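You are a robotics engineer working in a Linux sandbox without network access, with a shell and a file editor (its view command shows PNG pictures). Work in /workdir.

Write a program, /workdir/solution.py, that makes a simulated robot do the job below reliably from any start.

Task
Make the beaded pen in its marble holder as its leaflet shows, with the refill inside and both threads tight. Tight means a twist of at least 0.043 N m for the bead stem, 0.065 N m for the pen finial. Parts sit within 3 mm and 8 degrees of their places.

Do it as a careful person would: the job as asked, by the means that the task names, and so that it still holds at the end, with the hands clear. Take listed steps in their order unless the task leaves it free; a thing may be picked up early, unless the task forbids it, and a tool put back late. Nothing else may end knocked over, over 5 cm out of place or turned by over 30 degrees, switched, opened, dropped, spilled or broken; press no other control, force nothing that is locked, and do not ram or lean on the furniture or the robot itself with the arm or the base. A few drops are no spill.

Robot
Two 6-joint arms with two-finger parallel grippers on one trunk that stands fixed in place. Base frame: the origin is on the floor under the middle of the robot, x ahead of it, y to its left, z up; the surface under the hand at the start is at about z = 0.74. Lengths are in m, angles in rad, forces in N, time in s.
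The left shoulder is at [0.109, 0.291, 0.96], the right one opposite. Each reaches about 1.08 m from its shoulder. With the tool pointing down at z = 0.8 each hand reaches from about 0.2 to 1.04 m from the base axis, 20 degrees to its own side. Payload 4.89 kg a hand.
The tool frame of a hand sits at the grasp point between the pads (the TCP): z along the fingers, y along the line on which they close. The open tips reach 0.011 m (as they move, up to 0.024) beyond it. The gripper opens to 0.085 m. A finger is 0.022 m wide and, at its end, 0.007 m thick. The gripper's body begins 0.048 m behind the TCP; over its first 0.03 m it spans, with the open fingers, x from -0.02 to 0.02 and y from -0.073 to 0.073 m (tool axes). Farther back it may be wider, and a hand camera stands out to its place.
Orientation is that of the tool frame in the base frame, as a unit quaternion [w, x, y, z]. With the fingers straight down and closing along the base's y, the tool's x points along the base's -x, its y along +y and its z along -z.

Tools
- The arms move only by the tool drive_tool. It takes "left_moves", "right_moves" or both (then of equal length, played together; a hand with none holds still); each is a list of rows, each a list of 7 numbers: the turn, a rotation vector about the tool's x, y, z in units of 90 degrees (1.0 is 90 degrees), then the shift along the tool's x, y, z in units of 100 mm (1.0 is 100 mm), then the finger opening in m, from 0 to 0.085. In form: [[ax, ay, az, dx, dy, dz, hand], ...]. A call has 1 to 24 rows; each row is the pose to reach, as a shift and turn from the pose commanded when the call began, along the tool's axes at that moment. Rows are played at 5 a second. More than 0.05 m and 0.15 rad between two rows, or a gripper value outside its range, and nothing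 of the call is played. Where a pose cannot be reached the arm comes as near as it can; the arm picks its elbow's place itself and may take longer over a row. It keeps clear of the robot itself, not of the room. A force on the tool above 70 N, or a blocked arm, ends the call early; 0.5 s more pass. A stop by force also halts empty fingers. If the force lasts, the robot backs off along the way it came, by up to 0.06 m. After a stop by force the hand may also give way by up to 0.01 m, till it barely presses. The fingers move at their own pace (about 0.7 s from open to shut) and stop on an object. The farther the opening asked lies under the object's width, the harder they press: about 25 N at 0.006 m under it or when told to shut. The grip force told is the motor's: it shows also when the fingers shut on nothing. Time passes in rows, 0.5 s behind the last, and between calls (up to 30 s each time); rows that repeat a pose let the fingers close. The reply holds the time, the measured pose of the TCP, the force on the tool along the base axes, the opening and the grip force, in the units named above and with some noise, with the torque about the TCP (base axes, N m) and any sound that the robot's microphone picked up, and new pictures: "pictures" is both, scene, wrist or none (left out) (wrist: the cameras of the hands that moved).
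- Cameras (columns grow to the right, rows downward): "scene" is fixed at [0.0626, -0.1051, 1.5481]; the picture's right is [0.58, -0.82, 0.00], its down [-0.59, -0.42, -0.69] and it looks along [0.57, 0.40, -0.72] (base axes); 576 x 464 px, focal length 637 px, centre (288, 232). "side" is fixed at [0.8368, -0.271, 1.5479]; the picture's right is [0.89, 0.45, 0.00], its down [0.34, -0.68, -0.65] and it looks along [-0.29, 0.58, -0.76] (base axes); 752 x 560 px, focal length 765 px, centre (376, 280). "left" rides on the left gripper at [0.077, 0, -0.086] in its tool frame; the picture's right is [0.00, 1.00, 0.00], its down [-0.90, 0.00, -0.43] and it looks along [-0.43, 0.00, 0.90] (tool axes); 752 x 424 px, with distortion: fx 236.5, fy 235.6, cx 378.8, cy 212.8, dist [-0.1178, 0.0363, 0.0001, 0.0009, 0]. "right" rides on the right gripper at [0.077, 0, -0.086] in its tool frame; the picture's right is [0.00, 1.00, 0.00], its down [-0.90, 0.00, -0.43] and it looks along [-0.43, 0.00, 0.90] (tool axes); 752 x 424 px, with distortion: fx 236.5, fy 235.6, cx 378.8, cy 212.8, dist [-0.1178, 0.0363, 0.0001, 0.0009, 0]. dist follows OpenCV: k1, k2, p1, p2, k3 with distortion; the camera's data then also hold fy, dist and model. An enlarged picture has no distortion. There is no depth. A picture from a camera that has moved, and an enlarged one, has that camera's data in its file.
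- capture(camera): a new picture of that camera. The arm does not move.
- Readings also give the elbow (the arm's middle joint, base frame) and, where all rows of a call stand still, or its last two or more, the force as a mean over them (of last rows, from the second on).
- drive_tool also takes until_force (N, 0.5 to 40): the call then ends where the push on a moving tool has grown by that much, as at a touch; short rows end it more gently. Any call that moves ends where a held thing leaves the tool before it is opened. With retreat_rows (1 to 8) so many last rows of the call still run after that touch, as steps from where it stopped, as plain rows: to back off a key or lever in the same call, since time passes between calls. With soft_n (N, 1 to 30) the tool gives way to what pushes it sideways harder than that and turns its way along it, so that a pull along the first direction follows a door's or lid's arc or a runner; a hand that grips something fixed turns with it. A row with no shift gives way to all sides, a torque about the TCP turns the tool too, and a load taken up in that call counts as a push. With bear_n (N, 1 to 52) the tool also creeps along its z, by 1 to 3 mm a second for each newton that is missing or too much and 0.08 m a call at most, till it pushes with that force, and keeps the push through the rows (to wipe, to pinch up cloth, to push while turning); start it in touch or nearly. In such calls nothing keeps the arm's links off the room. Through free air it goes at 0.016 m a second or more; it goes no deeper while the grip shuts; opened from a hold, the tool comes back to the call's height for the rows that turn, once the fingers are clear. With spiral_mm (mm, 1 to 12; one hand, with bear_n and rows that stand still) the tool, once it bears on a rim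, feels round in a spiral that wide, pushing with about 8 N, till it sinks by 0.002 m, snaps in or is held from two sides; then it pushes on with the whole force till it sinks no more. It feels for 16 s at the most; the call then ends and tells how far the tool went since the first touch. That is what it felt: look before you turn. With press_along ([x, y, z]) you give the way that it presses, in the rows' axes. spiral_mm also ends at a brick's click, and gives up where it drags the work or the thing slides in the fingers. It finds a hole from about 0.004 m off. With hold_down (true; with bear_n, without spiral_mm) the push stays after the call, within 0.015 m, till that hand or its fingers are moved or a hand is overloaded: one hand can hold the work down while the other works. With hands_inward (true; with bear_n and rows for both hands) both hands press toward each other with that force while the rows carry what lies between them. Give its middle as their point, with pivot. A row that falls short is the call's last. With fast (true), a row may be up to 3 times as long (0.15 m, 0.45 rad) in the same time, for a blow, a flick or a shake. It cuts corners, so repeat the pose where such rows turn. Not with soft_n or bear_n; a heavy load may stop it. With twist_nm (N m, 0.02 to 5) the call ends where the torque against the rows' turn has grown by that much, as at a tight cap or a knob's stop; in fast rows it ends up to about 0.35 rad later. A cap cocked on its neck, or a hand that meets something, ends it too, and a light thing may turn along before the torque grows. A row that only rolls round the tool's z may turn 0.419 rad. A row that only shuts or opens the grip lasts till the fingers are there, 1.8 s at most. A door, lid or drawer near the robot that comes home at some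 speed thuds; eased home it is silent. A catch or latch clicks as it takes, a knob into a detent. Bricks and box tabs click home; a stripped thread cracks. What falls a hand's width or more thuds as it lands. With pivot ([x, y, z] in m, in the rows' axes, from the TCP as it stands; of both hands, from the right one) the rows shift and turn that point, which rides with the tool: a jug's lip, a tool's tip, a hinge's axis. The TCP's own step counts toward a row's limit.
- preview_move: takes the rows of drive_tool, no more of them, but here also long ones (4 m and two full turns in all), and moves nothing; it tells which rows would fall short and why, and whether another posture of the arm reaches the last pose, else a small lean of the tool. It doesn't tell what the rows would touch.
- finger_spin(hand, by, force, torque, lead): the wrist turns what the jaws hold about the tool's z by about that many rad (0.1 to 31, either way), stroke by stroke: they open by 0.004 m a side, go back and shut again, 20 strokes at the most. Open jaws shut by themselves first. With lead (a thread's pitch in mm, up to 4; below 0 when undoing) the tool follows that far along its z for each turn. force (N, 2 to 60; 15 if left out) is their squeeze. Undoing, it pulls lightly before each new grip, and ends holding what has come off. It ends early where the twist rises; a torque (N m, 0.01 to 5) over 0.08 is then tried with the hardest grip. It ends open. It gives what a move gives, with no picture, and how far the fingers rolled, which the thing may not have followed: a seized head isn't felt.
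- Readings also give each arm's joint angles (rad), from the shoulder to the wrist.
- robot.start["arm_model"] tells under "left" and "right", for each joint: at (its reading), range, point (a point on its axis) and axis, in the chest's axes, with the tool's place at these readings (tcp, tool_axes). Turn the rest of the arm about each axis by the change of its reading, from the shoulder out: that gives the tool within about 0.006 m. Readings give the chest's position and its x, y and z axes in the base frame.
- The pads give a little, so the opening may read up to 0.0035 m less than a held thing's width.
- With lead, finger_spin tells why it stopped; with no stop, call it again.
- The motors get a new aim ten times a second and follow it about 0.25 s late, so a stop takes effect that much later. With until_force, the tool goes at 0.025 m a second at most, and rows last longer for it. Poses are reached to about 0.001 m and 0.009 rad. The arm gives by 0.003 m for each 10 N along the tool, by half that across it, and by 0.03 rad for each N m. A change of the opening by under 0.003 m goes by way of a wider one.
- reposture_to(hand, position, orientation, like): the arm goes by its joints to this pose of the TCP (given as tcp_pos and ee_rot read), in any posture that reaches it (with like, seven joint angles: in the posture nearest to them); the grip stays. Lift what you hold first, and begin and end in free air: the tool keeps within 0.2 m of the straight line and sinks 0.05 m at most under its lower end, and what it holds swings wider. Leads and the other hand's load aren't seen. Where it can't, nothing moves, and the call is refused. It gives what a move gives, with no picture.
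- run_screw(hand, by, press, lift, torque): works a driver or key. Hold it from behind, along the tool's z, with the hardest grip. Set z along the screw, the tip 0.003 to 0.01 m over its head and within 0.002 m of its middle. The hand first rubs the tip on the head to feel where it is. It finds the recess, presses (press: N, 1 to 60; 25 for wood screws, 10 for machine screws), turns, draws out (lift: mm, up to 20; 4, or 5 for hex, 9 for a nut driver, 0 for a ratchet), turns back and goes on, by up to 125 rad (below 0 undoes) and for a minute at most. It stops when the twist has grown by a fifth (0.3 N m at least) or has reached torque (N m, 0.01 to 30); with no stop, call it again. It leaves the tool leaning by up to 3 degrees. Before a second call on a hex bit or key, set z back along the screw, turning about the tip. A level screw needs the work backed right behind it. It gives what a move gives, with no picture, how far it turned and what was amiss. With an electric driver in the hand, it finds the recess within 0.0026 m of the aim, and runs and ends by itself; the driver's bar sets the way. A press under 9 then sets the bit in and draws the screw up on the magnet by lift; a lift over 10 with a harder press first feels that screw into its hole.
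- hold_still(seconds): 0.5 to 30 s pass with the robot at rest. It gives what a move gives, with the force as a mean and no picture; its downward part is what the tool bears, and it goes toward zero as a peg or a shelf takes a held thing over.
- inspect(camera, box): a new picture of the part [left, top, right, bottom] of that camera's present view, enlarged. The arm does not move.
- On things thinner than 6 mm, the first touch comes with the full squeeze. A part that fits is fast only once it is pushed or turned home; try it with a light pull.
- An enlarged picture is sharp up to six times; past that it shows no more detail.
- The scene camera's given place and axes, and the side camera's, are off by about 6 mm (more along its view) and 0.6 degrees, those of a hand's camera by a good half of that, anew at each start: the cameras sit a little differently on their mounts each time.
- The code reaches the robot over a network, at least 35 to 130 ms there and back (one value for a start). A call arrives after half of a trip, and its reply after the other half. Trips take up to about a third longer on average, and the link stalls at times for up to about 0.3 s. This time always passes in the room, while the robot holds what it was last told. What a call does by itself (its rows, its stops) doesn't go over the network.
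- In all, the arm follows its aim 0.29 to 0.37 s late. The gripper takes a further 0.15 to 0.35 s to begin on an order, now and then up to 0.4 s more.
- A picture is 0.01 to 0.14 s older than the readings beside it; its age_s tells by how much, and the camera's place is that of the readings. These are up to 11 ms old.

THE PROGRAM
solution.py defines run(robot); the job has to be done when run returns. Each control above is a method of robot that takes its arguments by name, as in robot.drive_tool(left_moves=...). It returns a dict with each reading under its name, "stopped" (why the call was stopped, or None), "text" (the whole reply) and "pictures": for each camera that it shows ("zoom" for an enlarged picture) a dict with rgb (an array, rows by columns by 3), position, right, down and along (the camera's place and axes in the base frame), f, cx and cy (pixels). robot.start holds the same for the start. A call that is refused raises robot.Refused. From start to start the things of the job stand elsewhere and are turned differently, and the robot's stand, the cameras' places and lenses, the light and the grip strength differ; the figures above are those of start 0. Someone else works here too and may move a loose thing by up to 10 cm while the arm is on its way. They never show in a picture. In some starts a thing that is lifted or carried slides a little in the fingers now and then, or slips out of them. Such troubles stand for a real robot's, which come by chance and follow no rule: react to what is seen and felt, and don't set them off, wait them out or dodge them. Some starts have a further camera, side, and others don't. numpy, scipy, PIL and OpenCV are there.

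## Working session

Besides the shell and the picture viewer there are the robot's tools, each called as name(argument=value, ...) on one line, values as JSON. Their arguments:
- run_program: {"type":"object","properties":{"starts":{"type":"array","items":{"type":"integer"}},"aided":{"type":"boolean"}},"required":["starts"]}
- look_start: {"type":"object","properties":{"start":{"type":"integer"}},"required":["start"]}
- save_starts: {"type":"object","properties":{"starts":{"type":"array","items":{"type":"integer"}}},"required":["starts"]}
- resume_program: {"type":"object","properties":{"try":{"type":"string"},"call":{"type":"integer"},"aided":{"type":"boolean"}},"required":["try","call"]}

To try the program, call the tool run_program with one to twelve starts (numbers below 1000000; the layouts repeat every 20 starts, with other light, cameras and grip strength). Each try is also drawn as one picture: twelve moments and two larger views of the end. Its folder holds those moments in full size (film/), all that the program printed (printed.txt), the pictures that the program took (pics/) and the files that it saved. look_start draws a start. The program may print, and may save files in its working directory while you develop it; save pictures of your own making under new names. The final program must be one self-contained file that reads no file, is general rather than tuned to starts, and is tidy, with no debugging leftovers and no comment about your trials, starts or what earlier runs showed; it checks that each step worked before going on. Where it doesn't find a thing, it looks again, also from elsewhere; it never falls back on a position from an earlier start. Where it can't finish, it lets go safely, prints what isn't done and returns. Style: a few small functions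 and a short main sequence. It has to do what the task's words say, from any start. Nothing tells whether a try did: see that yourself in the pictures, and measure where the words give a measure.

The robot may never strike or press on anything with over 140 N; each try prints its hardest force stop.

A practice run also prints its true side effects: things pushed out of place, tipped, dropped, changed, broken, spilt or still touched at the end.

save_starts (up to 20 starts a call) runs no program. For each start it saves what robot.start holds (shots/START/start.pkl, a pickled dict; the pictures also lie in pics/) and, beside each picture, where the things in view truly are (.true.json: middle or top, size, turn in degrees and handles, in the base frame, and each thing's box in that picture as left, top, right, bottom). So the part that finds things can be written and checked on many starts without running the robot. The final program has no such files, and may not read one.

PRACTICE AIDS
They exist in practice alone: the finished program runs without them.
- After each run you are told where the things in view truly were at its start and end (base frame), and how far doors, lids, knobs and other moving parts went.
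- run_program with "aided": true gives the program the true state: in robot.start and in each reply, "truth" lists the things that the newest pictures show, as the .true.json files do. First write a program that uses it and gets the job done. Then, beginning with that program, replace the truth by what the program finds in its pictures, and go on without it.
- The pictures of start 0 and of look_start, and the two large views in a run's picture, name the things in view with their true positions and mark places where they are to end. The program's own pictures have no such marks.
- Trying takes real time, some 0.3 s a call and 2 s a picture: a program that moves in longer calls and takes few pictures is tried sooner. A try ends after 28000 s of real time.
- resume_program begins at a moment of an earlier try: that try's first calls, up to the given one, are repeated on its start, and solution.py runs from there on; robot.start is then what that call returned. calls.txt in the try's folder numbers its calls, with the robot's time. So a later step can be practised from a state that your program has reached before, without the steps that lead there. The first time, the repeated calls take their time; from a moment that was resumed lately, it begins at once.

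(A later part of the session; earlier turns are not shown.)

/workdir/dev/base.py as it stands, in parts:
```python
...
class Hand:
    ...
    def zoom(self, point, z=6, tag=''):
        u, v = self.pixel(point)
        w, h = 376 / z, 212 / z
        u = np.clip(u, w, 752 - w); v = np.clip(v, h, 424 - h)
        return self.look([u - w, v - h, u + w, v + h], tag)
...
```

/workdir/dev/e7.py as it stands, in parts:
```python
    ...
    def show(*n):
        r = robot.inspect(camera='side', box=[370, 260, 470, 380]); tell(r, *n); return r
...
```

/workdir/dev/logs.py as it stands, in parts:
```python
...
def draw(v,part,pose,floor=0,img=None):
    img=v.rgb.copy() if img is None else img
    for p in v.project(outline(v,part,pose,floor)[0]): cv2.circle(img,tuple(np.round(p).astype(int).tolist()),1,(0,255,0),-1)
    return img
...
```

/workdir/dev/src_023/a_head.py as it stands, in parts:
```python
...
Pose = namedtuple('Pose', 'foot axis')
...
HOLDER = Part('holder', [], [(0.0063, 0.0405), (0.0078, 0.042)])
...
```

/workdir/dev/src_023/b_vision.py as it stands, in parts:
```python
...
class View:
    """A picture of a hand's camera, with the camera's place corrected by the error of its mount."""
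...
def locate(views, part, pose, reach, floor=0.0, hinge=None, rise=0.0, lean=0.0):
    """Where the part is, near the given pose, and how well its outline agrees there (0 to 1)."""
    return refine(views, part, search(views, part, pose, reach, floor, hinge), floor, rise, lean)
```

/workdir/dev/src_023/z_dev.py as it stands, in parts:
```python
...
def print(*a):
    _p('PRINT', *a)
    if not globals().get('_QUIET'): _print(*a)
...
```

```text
truly, at the start (base frame, m): pen barrel middle [0.676, 0.384, 0.783], turned -82.0 degrees; ink refill middle [0.632, 0.378, 0.777], turned -82.0 degrees; brass spacer bead middle [0.629, 0.308, 0.744], turned 92.0 degrees; teal clay bead middle [0.554, 0.038, 0.745], turned 26.0 degrees; pink clay bead middle [0.635, 0.112, 0.746], turned 89.0 degrees; daisy clay bead middle [0.601, 0.151, 0.748], turned -28.0 degrees; purple clay bead middle [0.69, 0.296, 0.746], turned -95.0 degrees; white clay bead middle [0.474, 0.122, 0.745], turned 147.0 degrees; brass spacer bead middle [0.631, 0.077, 0.744], turned 88.0 degrees; bead stem middle [0.587, 0.371, 0.818], turned -82.0 degrees; pen finial middle [0.603, 0.11, 0.747], turned 91.0 degrees; earring box middle [0.525, -0.058, 0.749], turned -86.0 degrees; pendant box middle [0.635, -0.058, 0.749], turned -86.0 degrees; pen parts block middle [0.632, 0.378, 0.757], turned -82.0 degrees; pink mailer left inner wall middle [0.543, -0.143, 0.741], turned to -0.0 degrees (shut 90.0, open 0.0); pink mailer left wall top middle [0.543, -0.174, 0.741], turned to -0.0 degrees (shut 90.0, open 0.0)
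truly, at the end (base frame, m): pen barrel middle [0.635, 0.229, 0.785], turned -79.0 degrees; ink refill middle [0.635, 0.229, 0.786], turned -86.0 degrees; brass spacer bead middle [0.637, 0.23, 0.908], turned 175.0 degrees; teal clay bead middle [0.636, 0.229, 0.849], turned 114.0 degrees; pink clay bead middle [0.636, 0.23, 0.86], turned 10.0 degrees; daisy clay bead middle [0.636, 0.23, 0.874], turned 90.0 degrees; purple clay bead middle [0.636, 0.229, 0.888], turned -167.0 degrees; white clay bead middle [0.637, 0.23, 0.899], turned 65.0 degrees; brass spacer bead middle [0.636, 0.229, 0.84], turned -170.0 degrees; bead stem middle [0.636, 0.229, 0.869], turned 70.0 degrees; pen finial middle [0.637, 0.229, 0.92], turned -123.0 degrees; pink mailer left outer wall middle [0.543, -0.205, 0.741], turned to -0.0 degrees (shut 90.0, open 0.0); pink mailer left wall top middle [0.543, -0.174, 0.741], turned to -0.0 degrees (shut 90.0, open 0.0); pink mailer left back ear middle [0.621, -0.214, 0.741], turned to 0.0 degrees (shut 90.0, open 0.0); pink mailer left inner wall middle [0.543, -0.143, 0.741], turned to -0.0 degrees (shut 90.0, open 0.0); pink mailer left front ear middle [0.465, -0.214, 0.741], turned to -0.0 degrees (shut 90.0, open 0.0)
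truly, parts that move: pink mailer left inner wall turns from 90 (shut) to 0 (open) degrees: -0 at the start, -0 to -0 on the way, -0 at the end; pink mailer left wall top turns from 90 (shut) to 0 (open) degrees: -0 at the start, -0 to -0 on the way, -0 at the end; pink mailer left outer wall turns from 90 (shut) to 0 (open) degrees: -0 at the start, -0 to -0 on the way, -0 at the end; pink mailer left back ear turns from 90 (shut) to 0 (open) degrees: 0 at the start, 0 to 0 on the way, 0 at the end; pink mailer left front ear turns from 90 (shut) to 0 (open) degrees: -0 at the start, -0 to -0 on the way, -0 at the end
The pen is made.

start 320: the program ran to its end; ended at 643 s after 399 calls; force stops 0; side effects: none; picture: runs/026_start320/film.png
truly, at the start (base frame, m): pen barrel middle [0.691, 0.394, 0.783], turned -74.0 degrees; ink refill middle [0.648, 0.382, 0.777], turned -74.0 degrees; brass spacer bead middle [0.622, 0.105, 0.744], turned 107.0 degrees; teal clay bead middle [0.721, 0.248, 0.745], turned 135.0 degrees; pink clay bead middle [0.599, 0.034, 0.746], turned 159.0 degrees; daisy clay bead middle [0.718, 0.092, 0.748], turned 82.0 degrees; purple clay bead middle [0.668, 0.126, 0.746], turned 6.0 degrees; white clay bead middle [0.479, 0.246, 0.745], turned 58.0 degrees; brass spacer bead middle [0.456, 0.16, 0.744], turned 58.0 degrees; bead stem middle [0.605, 0.369, 0.818], turned -74.0 degrees; pen finial middle [0.54, 0.266, 0.747], turned -136.0 degrees; earring box middle [0.525, -0.058, 0.749], turned -86.0 degrees; pendant box middle [0.635, -0.058, 0.749], turned -86.0 degrees; pen parts block middle [0.648, 0.382, 0.757], turned -74.0 degrees; pink mailer left inner wall middle [0.543, -0.143, 0.741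], turned to -0.0 degrees (shut 90.0, open 0.0); pink mailer left wall top middle [0.543, -0.174, 0.741], turned to -0.0 degrees (shut 90.0, open 0.0)
truly, at the end (base frame, m): pen barrel middle [0.635, 0.23, 0.785], turned -76.0 degrees; ink refill middle [0.634, 0.23, 0.786], turned -75.0 degrees; brass spacer bead middle [0.633, 0.23, 0.908], turned 22.0 degrees; teal clay bead middle [0.634, 0.23, 0.849], turned -143.0 degrees; pink clay bead middle [0.634, 0.23, 0.86], turned 77.0 degrees; daisy clay bead middle [0.634, 0.23, 0.874], turned 2.0 degrees; purple clay bead middle [0.633, 0.229, 0.888], turned -81.0 degrees; white clay bead middle [0.633, 0.229, 0.899], turned -26.0 degrees; brass spacer bead middle [0.634, 0.229, 0.84], turned -40.0 degrees; bead stem middle [0.634, 0.23, 0.869], turned 65.0 degrees; pen finial middle [0.633, 0.229, 0.92], turned 12.0 degrees; pink mailer left outer wall middle [0.543, -0.205, 0.741], turned to -0.0 degrees (shut 90.0, open 0.0); pink mailer left wall top middle [0.543, -0.174, 0.741], turned to -0.0 degrees (shut 90.0, open 0.0); pink mailer left back ear middle [0.621, -0.214, 0.741], turned to 0.0 degrees (shut 90.0, open 0.0); pink mailer left inner wall middle [0.543, -0.143, 0.741], turned to -0.0 degrees (shut 90.0, open 0.0); pink mailer middle [0.543, -0.315, 0.741], turned -90.0 degrees
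truly, parts that move: pink mailer left inner wall turns from 90 (shut) to 0 (open) degrees: -0 at the start, -0 to -0 on the way, -0 at the end; pink mailer left wall top turns from 90 (shut) to 0 (open) degrees: -0 at the start, -0 to -0 on the way, -0 at the end; pink mailer left outer wall turns from 90 (shut) to 0 (open) degrees: -0 at the start, -0 to -0 on the way, -0 at the end; pink mailer left back ear turns from 90 (shut) to 0 (open) degrees: 0 at the start, 0 to 0 on the way, 0 at the end; pink mailer left front ear turns from 90 (shut) to 0 (open) degrees: -0 at the start, -0 to -0 on the way, -0 at the end
The pen is made.

start 322: the program ran to its end; ended at 711 s after 357 calls; force stops 0; side effects: none; picture: runs/026_start322/film.png
truly, at the start (base frame, m): pen barrel middle [0.798, 0.332, 0.783], turned -93.0 degrees; ink refill middle [0.754, 0.334, 0.777], turned -93.0 degrees; brass spacer bead middle [0.764, 0.188, 0.744], turned -82.0 degrees; teal clay bead middle [0.898, 0.096, 0.745], turned -131.0 degrees; pink clay bead middle [0.728, 0.059, 0.746], turned 1.0 degrees; daisy clay bead middle [0.655, 0.188, 0.748], turned 96.0 degrees; purple clay bead middle [0.887, 0.478, 0.746], turned -36.0 degrees; white clay bead middle [0.917, 0.186, 0.745], turned -151.0 degrees; brass spacer bead middle [0.821, 0.041, 0.744], turned 47.0 degrees; bead stem middle [0.709, 0.337, 0.818], turned -93.0 degrees; pen finial middle [0.767, 0.253, 0.747], turned 148.0 degrees; earring box middle [0.725, -0.058, 0.749], turned -86.0 degrees; pink mailer left front ear middle [0.665, -0.215, 0.741], turned to -0.0 degrees (shut 90.0, open 0.0); pink mailer left inner wall middle [0.743, -0.143, 0.741], turned to -0.0 degrees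 (shut 90.0, open 0.0); pink mailer left wall top middle [0.743, -0.174, 0.741], turned to -0.0 degrees (shut 90.0, open 0.0); pen parts block middle [0.754, 0.334, 0.757], turned -93.0 degrees
truly, at the end (base frame, m): pen barrel middle [0.835, 0.23, 0.785], turned -92.0 degrees; ink refill middle [0.835, 0.23, 0.786], turned -90.0 degrees; brass spacer bead middle [0.764, 0.188, 0.744], turned -82.0 degrees; teal clay bead middle [0.993, 0.094, 0.745], turned -130.0 degrees; pink clay bead middle [0.728, 0.059, 0.746], turned 1.0 degrees; daisy clay bead middle [0.655, 0.188, 0.748], turned 96.0 degrees; purple clay bead middle [0.887, 0.478, 0.746], turned -36.0 degrees; white clay bead middle [0.917, 0.186, 0.745], turned -151.0 degrees; brass spacer bead middle [0.835, 0.23, 0.84], turned -39.0 degrees; bead stem middle [0.835, 0.23, 0.869], turned 17.0 degrees; pen finial middle [0.767, 0.253, 0.747], turned 148.0 degrees; pen parts block middle [0.753, 0.333, 0.757], turned -94.0 degrees; marble pen holder middle [0.835, 0.23, 0.761], turned -90.0 degrees; pink mailer left front ear middle [0.665, -0.215, 0.741], turned to -0.0 degrees (shut 90.0, open 0.0); pink mailer front wall middle [0.663, -0.315, 0.741], turned to 0.0 degrees (shut 90.0, open 0.0); pink mailer left outer wall middle [0.743, -0.205, 0.741], turned to -0.0 degrees (shut 90.0, open 0.0)
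truly, parts that move: pink mailer left front ear turns from 90 (shut) to 0 (open) degrees: -0 at the start, -0 to -0 on the way, -0 at the end; pink mailer left inner wall turns from 90 (shut) to 0 (open) degrees: -0 at the start, -0 to -0 on the way, -0 at the end; pink mailer left wall top turns from 90 (shut) to 0 (open) degrees: -0 at the start, -0 to -0 on the way, -0 at the end; pink mailer front wall turns from 90 (shut) to 0 (open) degrees: 0 at the start, 0 to 0 on the way, 0 at the end; pink mailer left outer wall turns from 90 (shut) to 0 (open) degrees: -0 at the start, -0 to -0 on the way, -0 at the end
Trouble with the teal bead: it is not found on the table.
Trouble with the teal bead: it is not found on the table.
Trouble with the teal bead: it is not found on the table.
Trouble with the teal bead: it is not found on the table.
Not done, these are not in place: teal bead, pink bead, daisy bead, purple bead, white bead, brass bead, finial, finished pen.

start 325: the program ran to its end; ended at 613 s after 381 calls; force stops 0; side effects: none; picture: runs/026_start325/film.png
truly, at the start (base frame, m): pen barrel middle [0.775, 0.421, 0.783], turned -72.0 degrees; ink refill middle [0.732, 0.407, 0.777], turned -72.0 degrees; brass spacer bead middle [0.644, 0.19, 0.744], turned -160.0 degrees; teal clay bead middle [0.542, 0.215, 0.745], turned -164.0 degrees; pink clay bead middle [0.549, 0.051, 0.746], turned -114.0 degrees; daisy clay bead middle [0.599, 0.139, 0.748], turned 156.0 degrees; purple clay bead middle [0.56, 0.413, 0.746], turned -135.0 degrees; white clay bead middle [0.806, 0.147, 0.745], turned -177.0 degrees; brass spacer bead middle [0.53, 0.152, 0.744], turned 172.0 degrees; bead stem middle [0.689, 0.393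, 0.818], turned -72.0 degrees; pen finial middle [0.812, 0.109, 0.747], turned -26.0 degrees; earring box middle [0.625, -0.008, 0.749], turned -86.0 degrees; pink mailer left inner wall middle [0.643, -0.093, 0.741], turned to -0.0 degrees (shut 90.0, open 0.0); pink mailer left front ear middle [0.565, -0.164, 0.741], turned to -0.0 degrees (shut 90.0, open 0.0); pink mailer left wall top middle [0.643, -0.124, 0.741], turned to -0.0 degrees (shut 90.0, open 0.0); pink mailer left outer wall middle [0.643, -0.155, 0.741], turned to -0.0 degrees (shut 90.0, open 0.0)
truly, at the end (base frame, m): pen barrel middle [0.735, 0.28, 0.785], turned -79.0 degrees; ink refill middle [0.734, 0.279, 0.786], turned -71.0 degrees; brass spacer bead middle [0.733, 0.28, 0.908], turned 114.0 degrees; teal clay bead middle [0.734, 0.279, 0.849], turned 93.0 degrees; pink clay bead middle [0.734, 0.28, 0.86], turned 163.0 degrees; daisy clay bead middle [0.734, 0.28, 0.874], turned 72.0 degrees; purple clay bead middle [0.733, 0.28, 0.888], turned 141.0 degrees; white clay bead middle [0.733, 0.28, 0.899], turned -118.0 degrees; brass spacer bead middle [0.734, 0.28, 0.84], turned 111.0 degrees; bead stem middle [0.734, 0.279, 0.869], turned 58.0 degrees; pen finial middle [0.733, 0.279, 0.92], turned 115.0 degrees; pink mailer front wall middle [0.563, -0.265, 0.741], turned to 0.0 degrees (shut 90.0, open 0.0); pink mailer left front ear middle [0.565, -0.164, 0.741], turned to -0.0 degrees (shut 90.0, open 0.0); pink mailer middle [0.643, -0.265, 0.741], turned -90.0 degrees; pink mailer left outer wall middle [0.643, -0.155, 0.741], turned to -0.0 degrees (shut 90.0, open 0.0); pink mailer left wall top middle [0.643, -0.124, 0.741], turned to -0.0 degrees (shut 90.0, open 0.0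)
truly, parts that move: pink mailer left inner wall turns from 90 (shut) to 0 (open) degrees: -0 at the start, -0 to -0 on the way, -0 at the end; pink mailer left front ear turns from 90 (shut) to 0 (open) degrees: -0 at the start, -0 to -0 on the way, -0 at the end; pink mailer left wall top turns from 90 (shut) to 0 (open) degrees: -0 at the start, -0 to -0 on the way, -0 at the end; pink mailer left outer wall turns from 90 (shut) to 0 (open) degrees: -0 at the start, -0 to -0 on the way, -0 at the end; pink mailer front wall turns from 90 (shut) to 0 (open) degrees: 0 at the start, 0 to 0 on the way, 0 at the end
The pen is made.

start 328: the program ran to its end; ended at 601 s after 362 calls; force stops 0; side effects: none; picture: runs/026_start328/film.png
truly, at the start (base frame, m): pen barrel middle [0.545, 0.374, 0.783], turned -82.0 degrees; ink refill middle [0.501, 0.368, 0.777], turned -82.0 degrees; brass spacer bead middle [0.439, 0.102, 0.744], turned -54.0 degrees; teal clay bead middle [0.655, 0.027, 0.745], turned -51.0 degrees; pink clay bead middle [0.713, -0.035, 0.746], turned -110.0 degrees; daisy clay bead middle [0.595, 0.16, 0.748], turned 93.0 degrees; purple clay bead middle [0.528, 0.113, 0.746], turned 74.0 degrees; white clay bead middle [0.489, 0.038, 0.745], turned 157.0 degrees; brass spacer bead middle [0.424, 0.16, 0.744], turned 41.0 degrees; bead stem middle [0.456, 0.362, 0.818], turned -82.0 degrees; pen finial middle [0.45, 0.028, 0.747], turned 78.0 degrees; pendant box middle [0.585, -0.058, 0.749], turned -86.0 degrees; earring box middle [0.475, -0.058, 0.749], turned -86.0 degrees; pink mailer left inner wall middle [0.493, -0.143, 0.741], turned to -0.0 degrees (shut 90.0, open 0.0); pink mailer left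 wall top middle [0.493, -0.174, 0.741], turned to -0.0 degrees (shut 90.0, open 0.0); pink mailer left back ear middle [0.571, -0.214, 0.741], turned to 0.0 degrees (shut 90.0, open 0.0)
truly, at the end (base frame, m): pen barrel middle [0.586, 0.23, 0.785], turned -78.0 degrees; ink refill middle [0.586, 0.229, 0.786], turned -87.0 degrees; brass spacer bead middle [0.586, 0.229, 0.908], turned -129.0 degrees; teal clay bead middle [0.586, 0.23, 0.849], turned -120.0 degrees; pink clay bead middle [0.586, 0.23, 0.86], turned 173.0 degrees; daisy clay bead middle [0.586, 0.229, 0.874], turned 9.0 degrees; purple clay bead middle [0.586, 0.23, 0.888], turned -6.0 degrees; white clay bead middle [0.586, 0.229, 0.899], turned 79.0 degrees; brass spacer bead middle [0.586, 0.23, 0.84], turned -164.0 degrees; bead stem middle [0.586, 0.23, 0.869], turned 74.0 degrees; pen finial middle [0.586, 0.23, 0.92], turned -138.0 degrees; pink mailer left back ear middle [0.571, -0.214, 0.741], turned to 0.0 degrees (shut 90.0, open 0.0); pink mailer left outer wall middle [0.493, -0.205, 0.741], turned to -0.0 degrees (shut 90.0, open 0.0); pink mailer left wall top middle [0.493, -0.174, 0.741], turned to -0.0 degrees (shut 90.0, open 0.0); pink mailer back wall middle [0.573, -0.315, 0.741], turned to -0.0 degrees (shut 90.0, open 0.0); pink mailer left lid wing middle [0.653, -0.221, 0.741], turned to 0.0 degrees (shut 90.0, open 0.0)
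truly, parts that move: pink mailer left inner wall turns from 90 (shut) to 0 (open) degrees: -0 at the start, -0 to -0 on the way, -0 at the end; pink mailer left wall top turns from 90 (shut) to 0 (open) degrees: -0 at the start, -0 to -0 on the way, -0 at the end; pink mailer left back ear turns from 90 (shut) to 0 (open) degrees: 0 at the start, 0 to 0 on the way, 0 at the end; pink mailer left outer wall turns from 90 (shut) to 0 (open) degrees: -0 at the start, -0 to -0 on the way, -0 at the end; pink mailer left lid wing turns from 90 (shut) to 0 (open) degrees: 0 at the start, 0 to 0 on the way, 0 at the end; pink mailer back wall turns from 90 (shut) to 0 (open) degrees: -0 at the start, -0 to -0 on the way, -0 at the end
Trouble with the brass bead: it slipped out of the fingers.
The pen is made.
```

```bash
cd /workdir && ls runs/026_start313/pics | head -30; cat runs/026_start313/pics/$(ls runs/026_start313/pics | grep zoom | grep json | head -1); head -30 runs/026_start313/calls.txt | cut -c1-220; cat dev/showlog.py; cat mont.py
```

```text
000_left.json
000_left.png
000_right.json
000_right.png
000_scene.json
000_scene.png
000_side.json
000_side.png
004_zoom.json
004_zoom.png
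007_zoom.json
007_zoom.png
009_zoom.json
009_zoom.png
011_zoom.json
011_zoom.png
014_zoom.json
014_zoom.png
016_zoom.json
016_zoom.png
019_zoom.json
019_zoom.png
021_zoom.json
021_zoom.png
024_zoom.json
024_zoom.png
029_zoom.json
029_zoom.png
032_zoom.json
032_zoom.png
{"position": [0.6756, 0.2915, 1.2117], "right": [-0.0007, 1.0, 0.002], "down": [0.9748, 0.0002, 0.2231], "along": [0.2231, 0.0021, -0.9748], "f": 342.9, "cx": 381.9, "cy": 357.8, "age_s": 0.116}1 4.1 s reposture_to
2 6.0 s drive_tool
3 6.1 s inspect
4 13.1 s drive_tool
5 13.2 s inspect
6 15.1 s drive_tool
7 15.2 s inspect
8 16.8 s drive_tool
9 16.8 s inspect
10 18.8 s drive_tool
11 18.9 s inspect
12 22.2 s drive_tool
13 22.3 s inspect
14 23.9 s drive_tool
15 23.9 s inspect
16 27.3 s drive_tool
17 27.4 s inspect
18 30.8 s drive_tool
19 30.8 s inspect
20 34.6 s drive_tool
21 36.3 s drive_tool
22 39.7 s drive_tool
23 39.8 s inspect
24 46.5 s drive_tool
25 46.6 s inspect
26 47.7 s reposture_to
27 49.4 s drive_tool
28 49.5 s inspect
29 56.5 s drive_tool
30 56.5 s inspect
import sys, pickle
from PIL import Image, ImageDraw
def show(items, out='pics/m.png', cols=4, scale=0.6, crop=None):
    ims=[]
    for tag,rgb in items:
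        im=Image.fromarray(rgb)
        if crop: im=im.crop(crop)
        im=im.resize((int(im.width*scale),int(im.height*scale)),Image.LANCZOS)
        ImageDraw.Draw(im).text((3,3),tag,fill=(255,255,0)); ims.append(im)
    w=max(i.width for i in ims);h=max(i.height for i in ims)
    W=Image.new('RGB',(w*cols,h*((len(ims)+cols-1)//cols)))
    for j,im in enumerate(ims): W.paste(im,((j%cols)*w,(j//cols)*h))
    W.save(out)
import sys
from PIL import Image, ImageDraw
def mont(files,out,cols=2,scale=1.0):
    ims=[Image.open(f).convert('RGB') for f in files]
    ims=[im.resize((int(im.width*scale),int(im.height*scale)),Image.LANCZOS) for im in ims]
    w=max(i.width for i in ims);h=max(i.height for i in ims)
    rows=(len(ims)+cols-1)//cols
    W=Image.new('RGB',(w*cols,h*rows))
    for j,im in enumerate(ims):
        ImageDraw.Draw(im).text((3,3),files[j].split('/')[-1],fill=(255,255,0))
        W.paste(im,((j%cols)*w,(j//cols)*h))
    W.save(out)
if __name__=='__main__':
    mont(sys.argv[4:],sys.argv[1],int(sys.argv[2]),float(sys.argv[3]))
```

```bash
cd /workdir && cat > dev/saved.py <<'E'
import sys,json,glob
sys.path.insert(0,'/workdir/dev')
from logs import *
from PIL import Image
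def saved(run):
    d=f'/workdir/runs/{run}/pics/'; out=[]
    for f in sorted(glob.glob(d+'*zoom.json')):
        p=json.load(open(f)); p['rgb']=np.array(Image.open(f[:-4]+'png').convert('RGB'))
        given=Rotation.from_matrix([p['right'],p['down'],p['along']]).as_matrix()
        lever=np.array([0,-0.0323,-0.1106])
        v=View(p,np.array(p['position'])-lever@given,None,np.r_[lever,0,0,0]); v.name=f.split('/')[-1][:3]; out.append(v)
    return out
E
python3 - <<'E'
import sys; sys.path.insert(0,'/workdir/dev')
from saved import *
V=saved('026_start313'); print(len(V))
h=np.array([0.735,0.23,0.74]); items=[]
for v in V[1:9]:
    pose,score=locate([v],HOLDER,Pose(h,Z),0.008)
    print(v.name,v.hand_pos*1e3,(pose.foot-h)*1e3,'%.2f'%score)
    items.append(('%s %.2f'%(v.name,score),draw(v,HOLDER,pose)))
show(items,cols=3,scale=0.6)
E
```

```text
42
007 [730.06 236.8  964.19] [-5.43  5.91  0.  ] 0.83
009 [729.51 236.65 965.03] [-4.86  6.12  0.  ] 0.83
011 [727.83 376.22 967.44] [-5.73  6.09  0.  ] 0.86
014 [728.52 112.23 964.65] [-4.61  6.68  0.  ] 0.86
016 [731.25 237.   964.75] [-5.3  -4.58  0.  ] 0.84
019 [730.71 238.04 823.99] [-4.98 -4.31  0.  ] 0.78
021 [730.21 237.44 823.92] [-4.17  5.39  0.  ] 0.82
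024 [729.48 236.64 824.23] [5.46 4.49 0.  ] 0.83
```

View /workdir/pics/m.png

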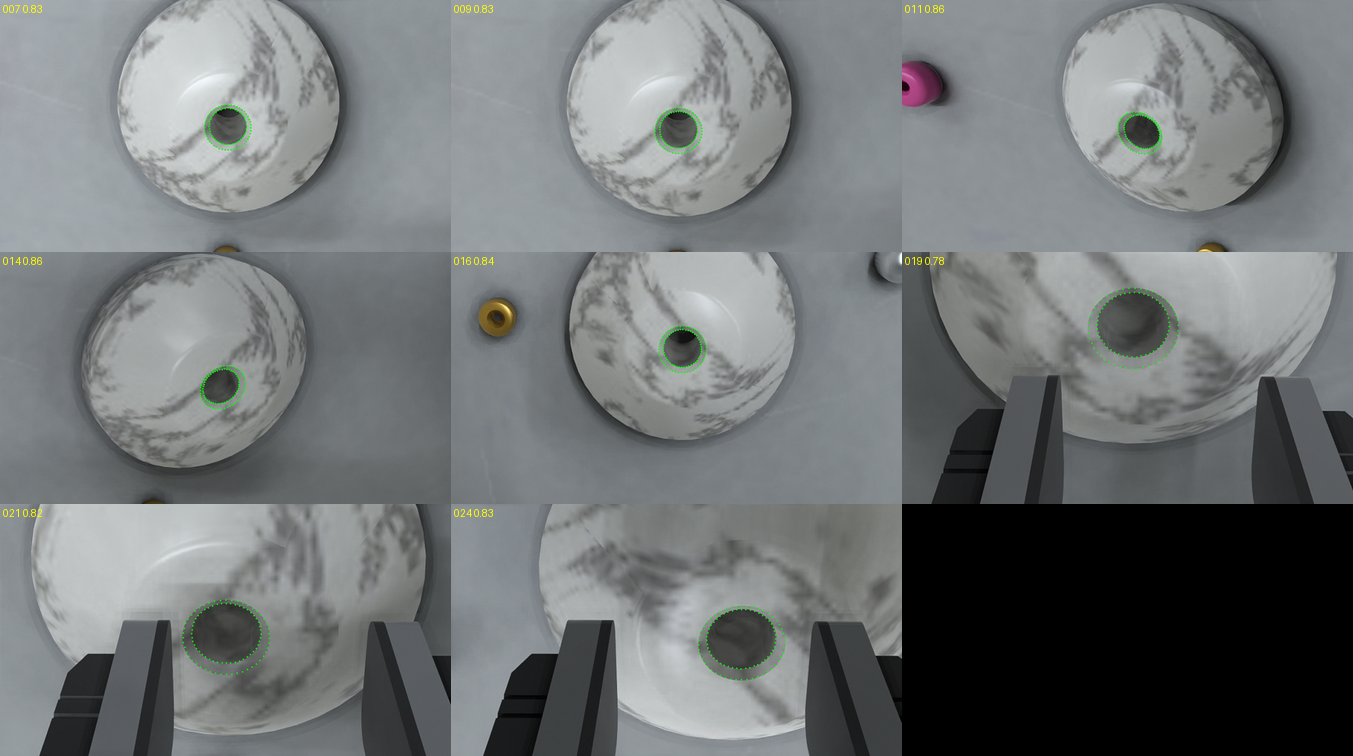

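```bash
cd /workdir && grep -h " mount " runs/0[12][0-9]_*/trace.txt | sed 's/.*mount //; s/ holder.*//' | sort -u | python3 -c "
import sys,numpy as np
A=np.array([l.strip('[]\n').split() for l in sys.stdin],float); np.set_printoptions(precision=1,suppress=True)
print(len(A),A.mean(0),A.std(0),A.min(0),A.max(0))"
python3 - <<'E'
import sys; sys.path.insert(0,'/workdir/dev')
from saved import *
V=saved('026_start322'); print(len(V))
items=[]
for v in V[22:46]:
    print(v.name,v.hand_pos*1e3,'f',v.focal[0], 'right',v.given[0])
    items.append((v.name,v.rgb))
show(items[:16],cols=4,scale=0.45)
E
```

```text
78 [  -0.   -32.2 -110.4   -0.3   -0.9    0. ] [2.  2.  4.  3.6 3.6 3.6] [  -4.4  -37.3 -119.5   -8.9  -10.1   -8.4] [   5.1  -28.5 -100.4    8.4    8.1   10. ]
132
094 [835.72 230.92 941.65] f 1374.3 right [-0.81 -0.59 -0.  ]
104 [836.04 230.44 941.48] f 1376.2 right [-0.81 -0.58 -0.  ]
105 [835.99 230.53 941.5 ] f 785.9 right [-0.81 -0.58 -0.  ]
157 [821.74  43.17 966.31] f 1354.1 right [0.01 1.   0.  ]
161 [821.53  43.3  791.2 ] f 1374.3 right [0. 1. 0.]
167 [834.27 231.51 967.54] f 1174.8 right [0. 1. 0.]
169 [834.83 229.87 965.62] f 1161.3 right [0.98 0.17 0.  ]
170 [834.8  229.68 965.41] f 1383.7 right [0.99 0.17 0.  ]
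179 [835.8  230.08 965.53] f 1374.3 right [0.98 0.17 0.  ]
182 [876.07 106.68 965.28] f 1366.9 right [0.01 1.   0.01]
185 [896.81  95.52 790.52] f 1378.1 right [-0.  1. -0.]
189 [ 791.31  266.2  1108.98] f 342.9 right [-0.  1. -0.]
191 [ 805.96  376.03 1110.69] f 342.9 right [-0.  1. -0.]
193 [768.85 256.32 966.31] f 1378.1 right [0.56 0.83 0.01]
196 [902.79 189.71 965.46] f 1359.6 right [-0.56  0.83  0.  ]
198 [651.22 184.58 963.83] f 1378.1 right [0.57 0.82 0.  ]
200 [661.03 198.03 963.94] f 1357.7 right [0.56 0.83 0.  ]
202 [ 762.88  156.68 1110.46] f 342.9 right [-0.  1.  0.]
205 [653.99 189.68 965.24] f 1378.1 right [ 0.56  0.83 -0.  ]
207 [767.59 250.34 965.96] f 1376.2 right [ 0.56  0.83 -0.  ]
209 [ 754.47  369.75 1110.85] f 342.9 right [0. 1. 0.]
211 [655.3  186.16 966.15] f 1357.7 right [0.57 0.82 0.  ]
214 [769.27 258.4  963.59] f 1357.7 right [ 0.56  0.83 -0.  ]
216 [ 773.93  191.14 1110.8 ] f 342.9 right [ 0.  1. -0.]
```

View /workdir/pics/m.png

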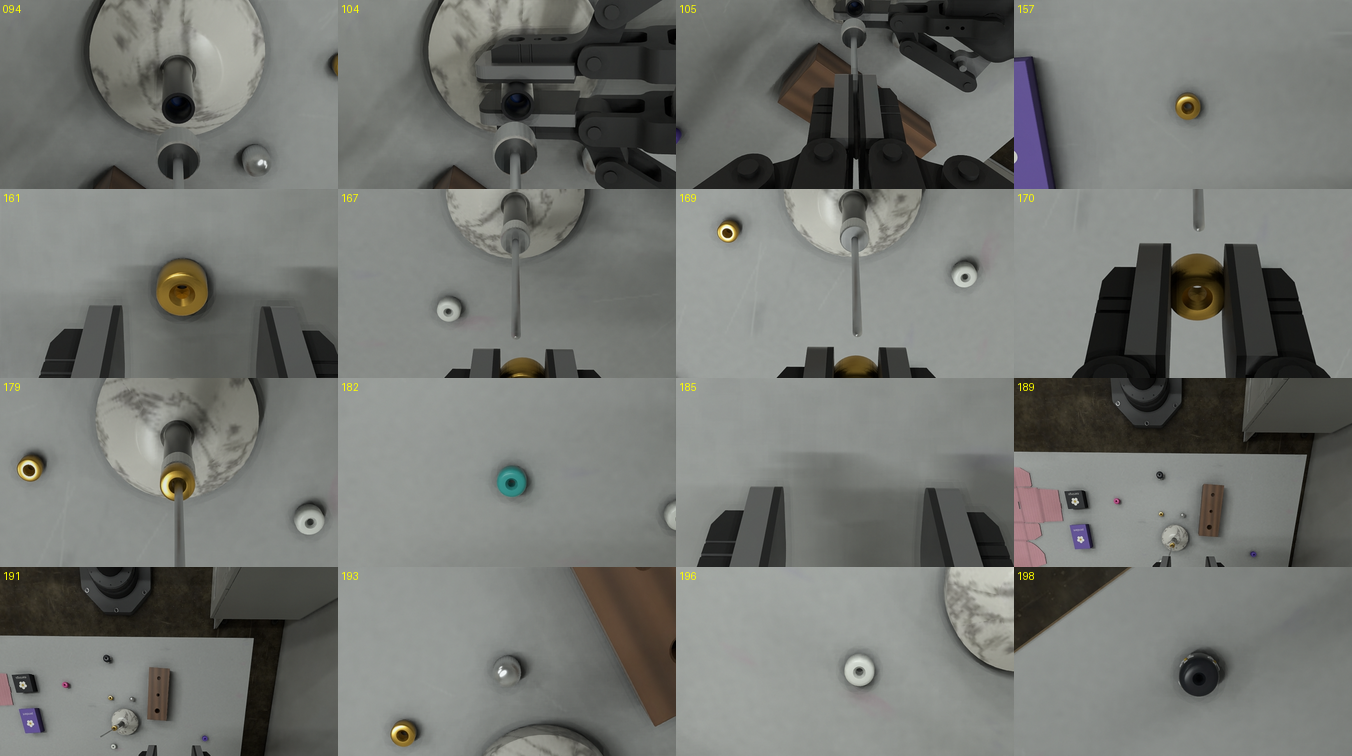

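```bash
cd /workdir && python3 - <<'E'
import sys; sys.path.insert(0,'/workdir/dev')
from saved import *
V=saved('026_start316'); print(len(V))
print(' '.join('%s(%d,%d,%d)'%(v.name,*(v.hand_pos*1e3)) for v in V[24:]))
E
grep -c . runs/026_start316/calls.txt
```

```text
99
102(734,228,942) 153(560,108,964) 157(562,106,791) 164(733,229,964) 166(733,228,966) 167(733,228,966) 176(734,229,965) 178(666,144,966) 182(663,140,792) 189(734,230,964) 191(733,229,965) 192(733,229,965) 201(733,229,966) 203(568,152,965) 207(570,154,791) 214(732,227,968) 216(733,228,967) 217(733,228,967) 225(735,229,965) 228(564,295,966) 231(563,292,790) 239(735,229,963) 241(735,230,963) 242(735,230,963) 251(735,229,965) 253(776,100,964) 256(777,100,788) 263(734,230,968) 265(733,229,966) 266(733,229,966) 273(735,228,964) 275(810,151,965) 279(808,152,793) 285(735,229,964) 287(733,229,965) 288(733,229,965) 297(734,229,966) 299(615,33,965) 302(613,32,788) 311(737,228,962) 313(734,229,965) 316(764,249,1110) 319(732,230,964) 321(620,57,965) 324(616,47,789) 333(763,247,1110) 335(735,229,970) 337(569,2,964) 341(569,0,787) 348(734,229,965) 350(734,228,965) 353(764,250,1109) 355(738,229,964) 358(565,3,967) 361(569,2,789) 367(734,230,964) 369(735,229,965) 370(735,229,965) 378(734,229,966) 380(740,154,963) 383(738,155,791) 390(734,228,965) 399(734,229,963) 401(733,230,964) 402(734,230,964) 455(735,229,965) 457(733,230,964) 464(734,229,965) 466(734,229,965) 473(735,229,966) 476(734,227,966) 483(734,229,965) 485(736,229,966) 492(734,229,965) 494(734,229,966)
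444
```

```bash
cd /workdir && python3 - <<'E'
import sys; sys.path.insert(0,'/workdir/dev')
from saved import *
V={v.name:v for v in saved('026_start316')}
show([(n,V[n].rgb) for n in '299 302 311 313 321 324 335 337 341 348 350 358 361 367 370 378'.split()],cols=4,scale=0.45)
E
sed -n 225,312p runs/026_start316/calls.txt | tr '\n' ';' | sed 's/ s drive_tool/d/g; s/ s inspect/I/g'
```

```text
225 370.8I;226 372.3d;227 372.4I;228 373.7I;229 375.1d;230 376.0d;231 378.8d;232 380.1d;233 381.2d;234 382.2d;235 382.3I;236 385.6d;237 385.7I;238 387.2d;239 395.0d;240 395.1I;241 397.1d;242 398.6d;243 400.0d;244 401.7d;245 403.1d;246 403.1I;247 404.9d;248 405.0I;249 406.3I;250 407.6d;251 408.6d;252 409.5d;253 411.9d;254 413.2d;255 414.4d;256 415.3d;257 415.4I;258 418.8d;259 418.8I;260 420.4d;261 428.1d;262 428.2I;263 430.1d;264 431.7d;265 433.0d;266 434.8d;267 436.0d;268 437.5d;269 439.3d;270 439.4I;271 442.4d;272 442.5I;273 443.7d;274 446.5d;275 446.6I;276 453.2d;277 453.3I;278 455.4d;279 455.5I;280 461.1d;281 468.8d;282 468.9I;283 475.8d;284 477.3d;285 478.7d;286 480.6d;287 482.8d;288 484.4d;289 486.6d;290 486.7I;291 493.2d;292 493.3I;293 495.7d;294 495.8I;295 497.4d;296 505.1d;297 505.1I;298 507.1d;299 508.6d;300 509.9d;301 511.7d;302 513.0d;303 515.2d;304 515.3I;305 518.3d;306 518.4I;307 519.7d;308 522.4d;309 522.5I;310 529.5d;311 529.6I;312 532.2d;
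```

View /workdir/pics/m.png

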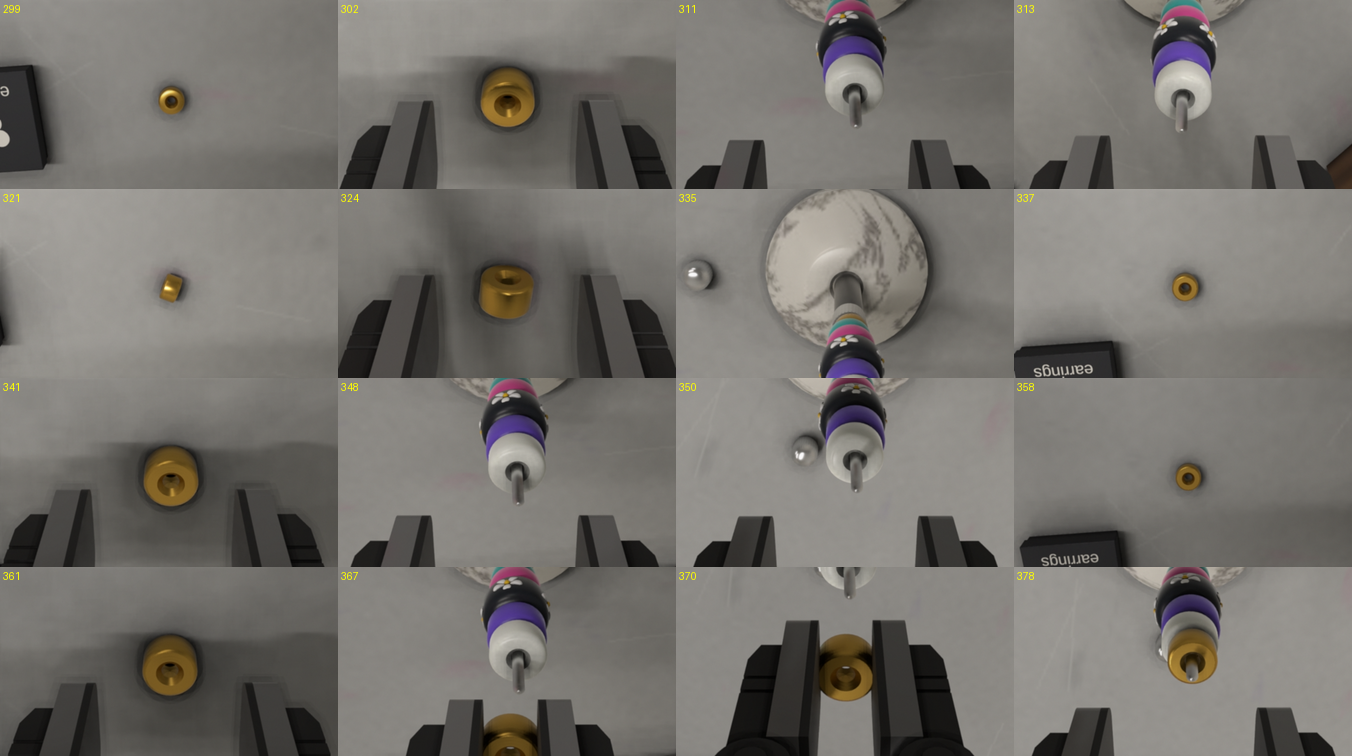

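```bash
cd /workdir && grep -H "left the\|leaves\|slipped\|not seen" runs/0[12][0-9]_*/trace.txt runs/026*/printed.txt | cut -c1-190 | head -40; f=$(grep -l "brass bead: it" runs/021*/trace.txt | head -1); n=$(grep -n "brass bead: it" $f | head -1 | cut -d: -f1); echo $f; sed -n "$((n-22)),$((n))p" $f | cut -c1-260
```

```text
runs/017_start22/trace.txt: 192.8 STOP stopped in row 4 (left hand): the held thing left the tool; the commanded pose is now the measured one | w: [0.0418, -0.4122, 1.3862] ; left joints all
runs/017_start22/trace.txt: 192.8    #124 drive l 4 [764.4 190.8 964.7] F [0.0, -0.8, 0.1] Tz 0.01 -0.02 w 0.0001 g 24.2 stopped in row 4 (left hand): the held thing left the tool; 
runs/018_start22/trace.txt: 237.0 CARRY slipped [{'name': 'pen barrel', 'centre': [0.835, 0.23, 0.785], 'size': [0.012, 0.012, 0.078], 'yaw': -108.0, 'tilt': 1, 'foot_top_z': [0.746, 0.824]}
runs/021_start27/trace.txt: 224.0 PRINT Trouble with the brass bead: it is not seen on the stem.
runs/026_start316/printed.txt:Trouble with the brass bead: it is not seen on the stem.
runs/026_start316/printed.txt:Trouble with the brass bead: it slipped out of the fingers.
runs/026_start316/printed.txt:Trouble with the brass bead: it is not seen on the stem.
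runs/026_start328/printed.txt:Trouble with the brass bead: it slipped out of the fingers.
runs/021_start27/trace.txt
 190.4    #116 drive l 1 [627.7 333.8 846.4] F [-0.6, 0.6, -0.9] Tz 0.01 0.0 w 0.0235 g 0.0 
 192.0    #117 drive l 4 [628.3 334.6 965.8] F [-1.7, 0.3, 0.3] Tz -0.01 -0.02 w 0.0235 g 0.0 
 193.6    #118 drive r 1 [629.4 322.1 804.6] F [0.2, -0.5, 0.4] Tz -0.01 -0.02 w 0.0402 g 0.1 
 195.2    #119 drive r 4 [587.1 266.8 818. ] F [0.4, 0.3, 0.2] Tz 0.02 0.03 w 0.0402 g 0.1 
 198.4    #120 drive r 12 [ 562.3 -218.9 1000.6] F [-0.9, -0.3, 0.1] Tz -0.01 0.02 w 0.0402 g 0.0 
 198.4 <do stem -> True
 198.4 <best_grip brass bead -> [0.0, 0.0, 0.0]
 200.5    #121 drive l 6 [735.6 156.5 964. ] F [0.6, 0.7, 0.4] Tz 0.03 0.03 w 0.0301 g 0.0 
 200.5 FIT 30 pic [25] brass bead score 0.93 moved [0.5 1.  0. ] foot [736.1 157.5 740. ] top [736.1 157.5 748. ] lean 0.0 truth [0.736, 0.157, 0.744] 0 [0.74, 0.748]
 200.5 <best_grip brass bead -> [0.0, 0.0, 0.0]
 208.8    #123 drive l 4 [736.6 155.7 788.9] F [0.2, 0.0, 0.3] Tz -0.03 0.04 w 0.0301 g 0.2 
 208.8 FIT 31 pic [26] brass bead score 0.86 moved [-0.2 -0.2  0. ] foot [735.8 157.4 740. ] top [735.8 157.4 748. ] lean 0.0 truth [0.736, 0.157, 0.744] 0 [0.74, 0.748]
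 210.9    #125 drive l 3 [736.  157.4 766. ] F [-0.7, -1.0, 0.2] Tz 0.01 0.04 w 0.0301 g 0.1 
 212.5    #126 drive l 1 [735.9 157.3 765.9] F [-0.5, 0.4, 0.6] Tz -0.02 0.01 w 0.0129 g 29.8 
 213.9    #127 drive l 3 [734.6 158.7 801.7] F [-0.3, 0.0, -0.5] Tz 0.02 -0.01 w 0.0129 g 30.0 
 213.9 <take brass bead -> True
 215.7    #128 drive l 5 [737.4 157.9 965.6] F [0.6, 0.4, -0.3] Tz 0.0 -0.02 w 0.0003 g 24.2  heard: thud
 217.3    #129 drive l 1 [737.3 158.  965.8] F [-0.4, -0.6, 0.1] Tz 0.03 0.0 w 0.0299 g 0.0 
 220.0    #130 drive l 5 [634.9 326.3 965.9] F [0.7, -0.7, 0.3] Tz 0.01 0.01 w 0.0299 g 0.1 
 220.0 FIT 32 pic [27] brass bead score 0.56 moved [-6.5  0.4 -0. ] foot [628.5 330.4 740. ] top [631.6 329.5 843.9] lean 1.8 truth [0.587, 0.151, 0.744] 0 [0.74, 0.748]
 224.0    #132 drive l 10 [634.  330.4 965. ] F [-0.1, 0.4, 0.5] Tz -0.02 0.01 w 0.0299 g 0.1 
 224.0 FIT 33 pic [28] brass bead score 0.61 moved [-1.7  7.1  0. ] foot [633.2 337.1 740. ] top [633.6 332.3 843.9] lean 2.7 truth [0.587, 0.151, 0.744] 0 [0.74, 0.748]
 224.0 PRINT Trouble with the brass bead: it is not seen on the stem.
```

```bash
cd /workdir && python3 - <<'E'
import numpy as np,glob
np.set_printoptions(precision=1,suppress=True,linewidth=170)
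for f in sorted(glob.glob('runs/025*/nudges.npy'))[1:3]:
    A=np.load(f); print(f)
    print(' | '.join('%.1f,%.1f p%.1f>%.1f,%.1f'%(*r[:2],r[5],*r[6:]) for r in A if np.linalg.norm(r[:2])>=2.6 and r[0]<0))
    print(' | '.join('p%.1f>%.1f,%.1f'%(r[5],*r[6:]) for r in sorted(A,key=lambda r:r[5]) if np.linalg.norm(r[:2])>=2.6 and r[0]>2 and abs(r[1])<1.8))
E
```

```text
runs/025_start245/nudges.npy
-1.3,2.9 p1.2>2.6,0.9 | -2.5,-1.5 p0.7>2.2,0.5 | -1.5,3.2 p1.7>2.3,0.9 | -2.7,-0.0 p2.6>2.3,0.6 | -3.6,0.4 p1.3>1.9,2.2 | -1.4,-3.5 p2.7>3.2,0.8 | -1.2,-4.8 p2.3>2.9,1.4 | -2.9,-0.8 p0.8>2.4,0.7 | -5.2,-0.0 p1.8>1.7,0.9 | -2.6,-0.8 p2.7>2.6,0.6 | -2.7,-0.8 p2.8>2.9,0.6 | -2.7,2.6 p0.6>2.6,1.1 | -2.5,-1.0 p1.1>2.7,0.4 | -2.6,-1.3 p2.2>2.9,0.5
p0.7>3.1,1.1 | p0.9>2.8,0.3 | p1.1>2.7,0.1 | p1.1>2.6,0.5 | p1.2>3.4,1.1 | p1.4>2.7,0.6 | p1.4>3.1,1.1 | p1.5>2.7,0.4 | p1.6>2.2,0.7 | p1.6>2.6,0.6 | p1.6>2.8,0.2 | p1.7>3.4,1.1 | p1.8>2.9,0.1 | p1.9>2.7,0.3 | p1.9>2.9,0.2 | p1.9>2.9,0.1 | p2.0>2.9,0.9 | p2.0>2.6,0.4 | p2.1>3.1,0.8 | p2.2>2.9,0.5 | p2.2>-1.9,0.7 | p2.3>2.1,0.5 | p2.4>-2.6,-0.8 | p2.4>-2.5,-1.5 | p2.5>-2.6,-1.3 | p2.7>-2.4,-0.8 | p2.7>2.4,0.6 | p2.7>-2.7,-0.8 | p3.2>-2.9,-0.8 | p3.4>-3.6,0.4
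runs/025_start248/nudges.npy
-3.2,-0.8 p2.5>2.1,0.9 | -2.7,-0.7 p0.8>2.6,0.7 | -2.6,-0.7 p2.4>2.4,0.4 | -3.0,-0.7 p1.0>2.2,0.5 | -2.4,3.3 p0.6>2.4,2.2 | -2.8,-2.5 p2.1>1.8,0.0 | -0.5,4.7 p0.3>2.6,1.8 | -3.6,-1.5 p1.8>2.0,0.3 | -0.1,-3.7 p2.9>3.1,2.0 | -1.9,1.8 p1.7>2.5,1.8
p0.3>2.4,0.7 | p0.5>3.3,0.8 | p0.8>3.2,0.7 | p1.0>2.9,1.5 | p1.0>-0.3,-0.5 | p1.1>3.6,1.1 | p1.2>3.6,0.3 | p1.2>3.6,0.8 | p1.5>2.9,0.2 | p1.6>3.4,-0.0 | p1.6>3.0,0.7 | p1.7>3.2,0.7 | p1.8>2.8,1.4 | p1.9>3.2,0.9 | p1.9>2.9,0.2 | p2.0>2.6,0.7 | p2.0>3.1,1.1 | p2.0>2.6,0.3 | p2.1>2.9,1.6 | p2.1>-2.6,-0.7 | p2.1>2.8,1.2 | p2.2>2.8,0.5 | p2.4>2.7,1.2 | p2.4>2.1,0.4 | p2.5>2.5,0.7 | p2.7>-2.7,-0.7 | p3.3>-3.2,-0.8 | p3.4>-3.0,-0.7 | p3.5>-3.6,-1.5
```

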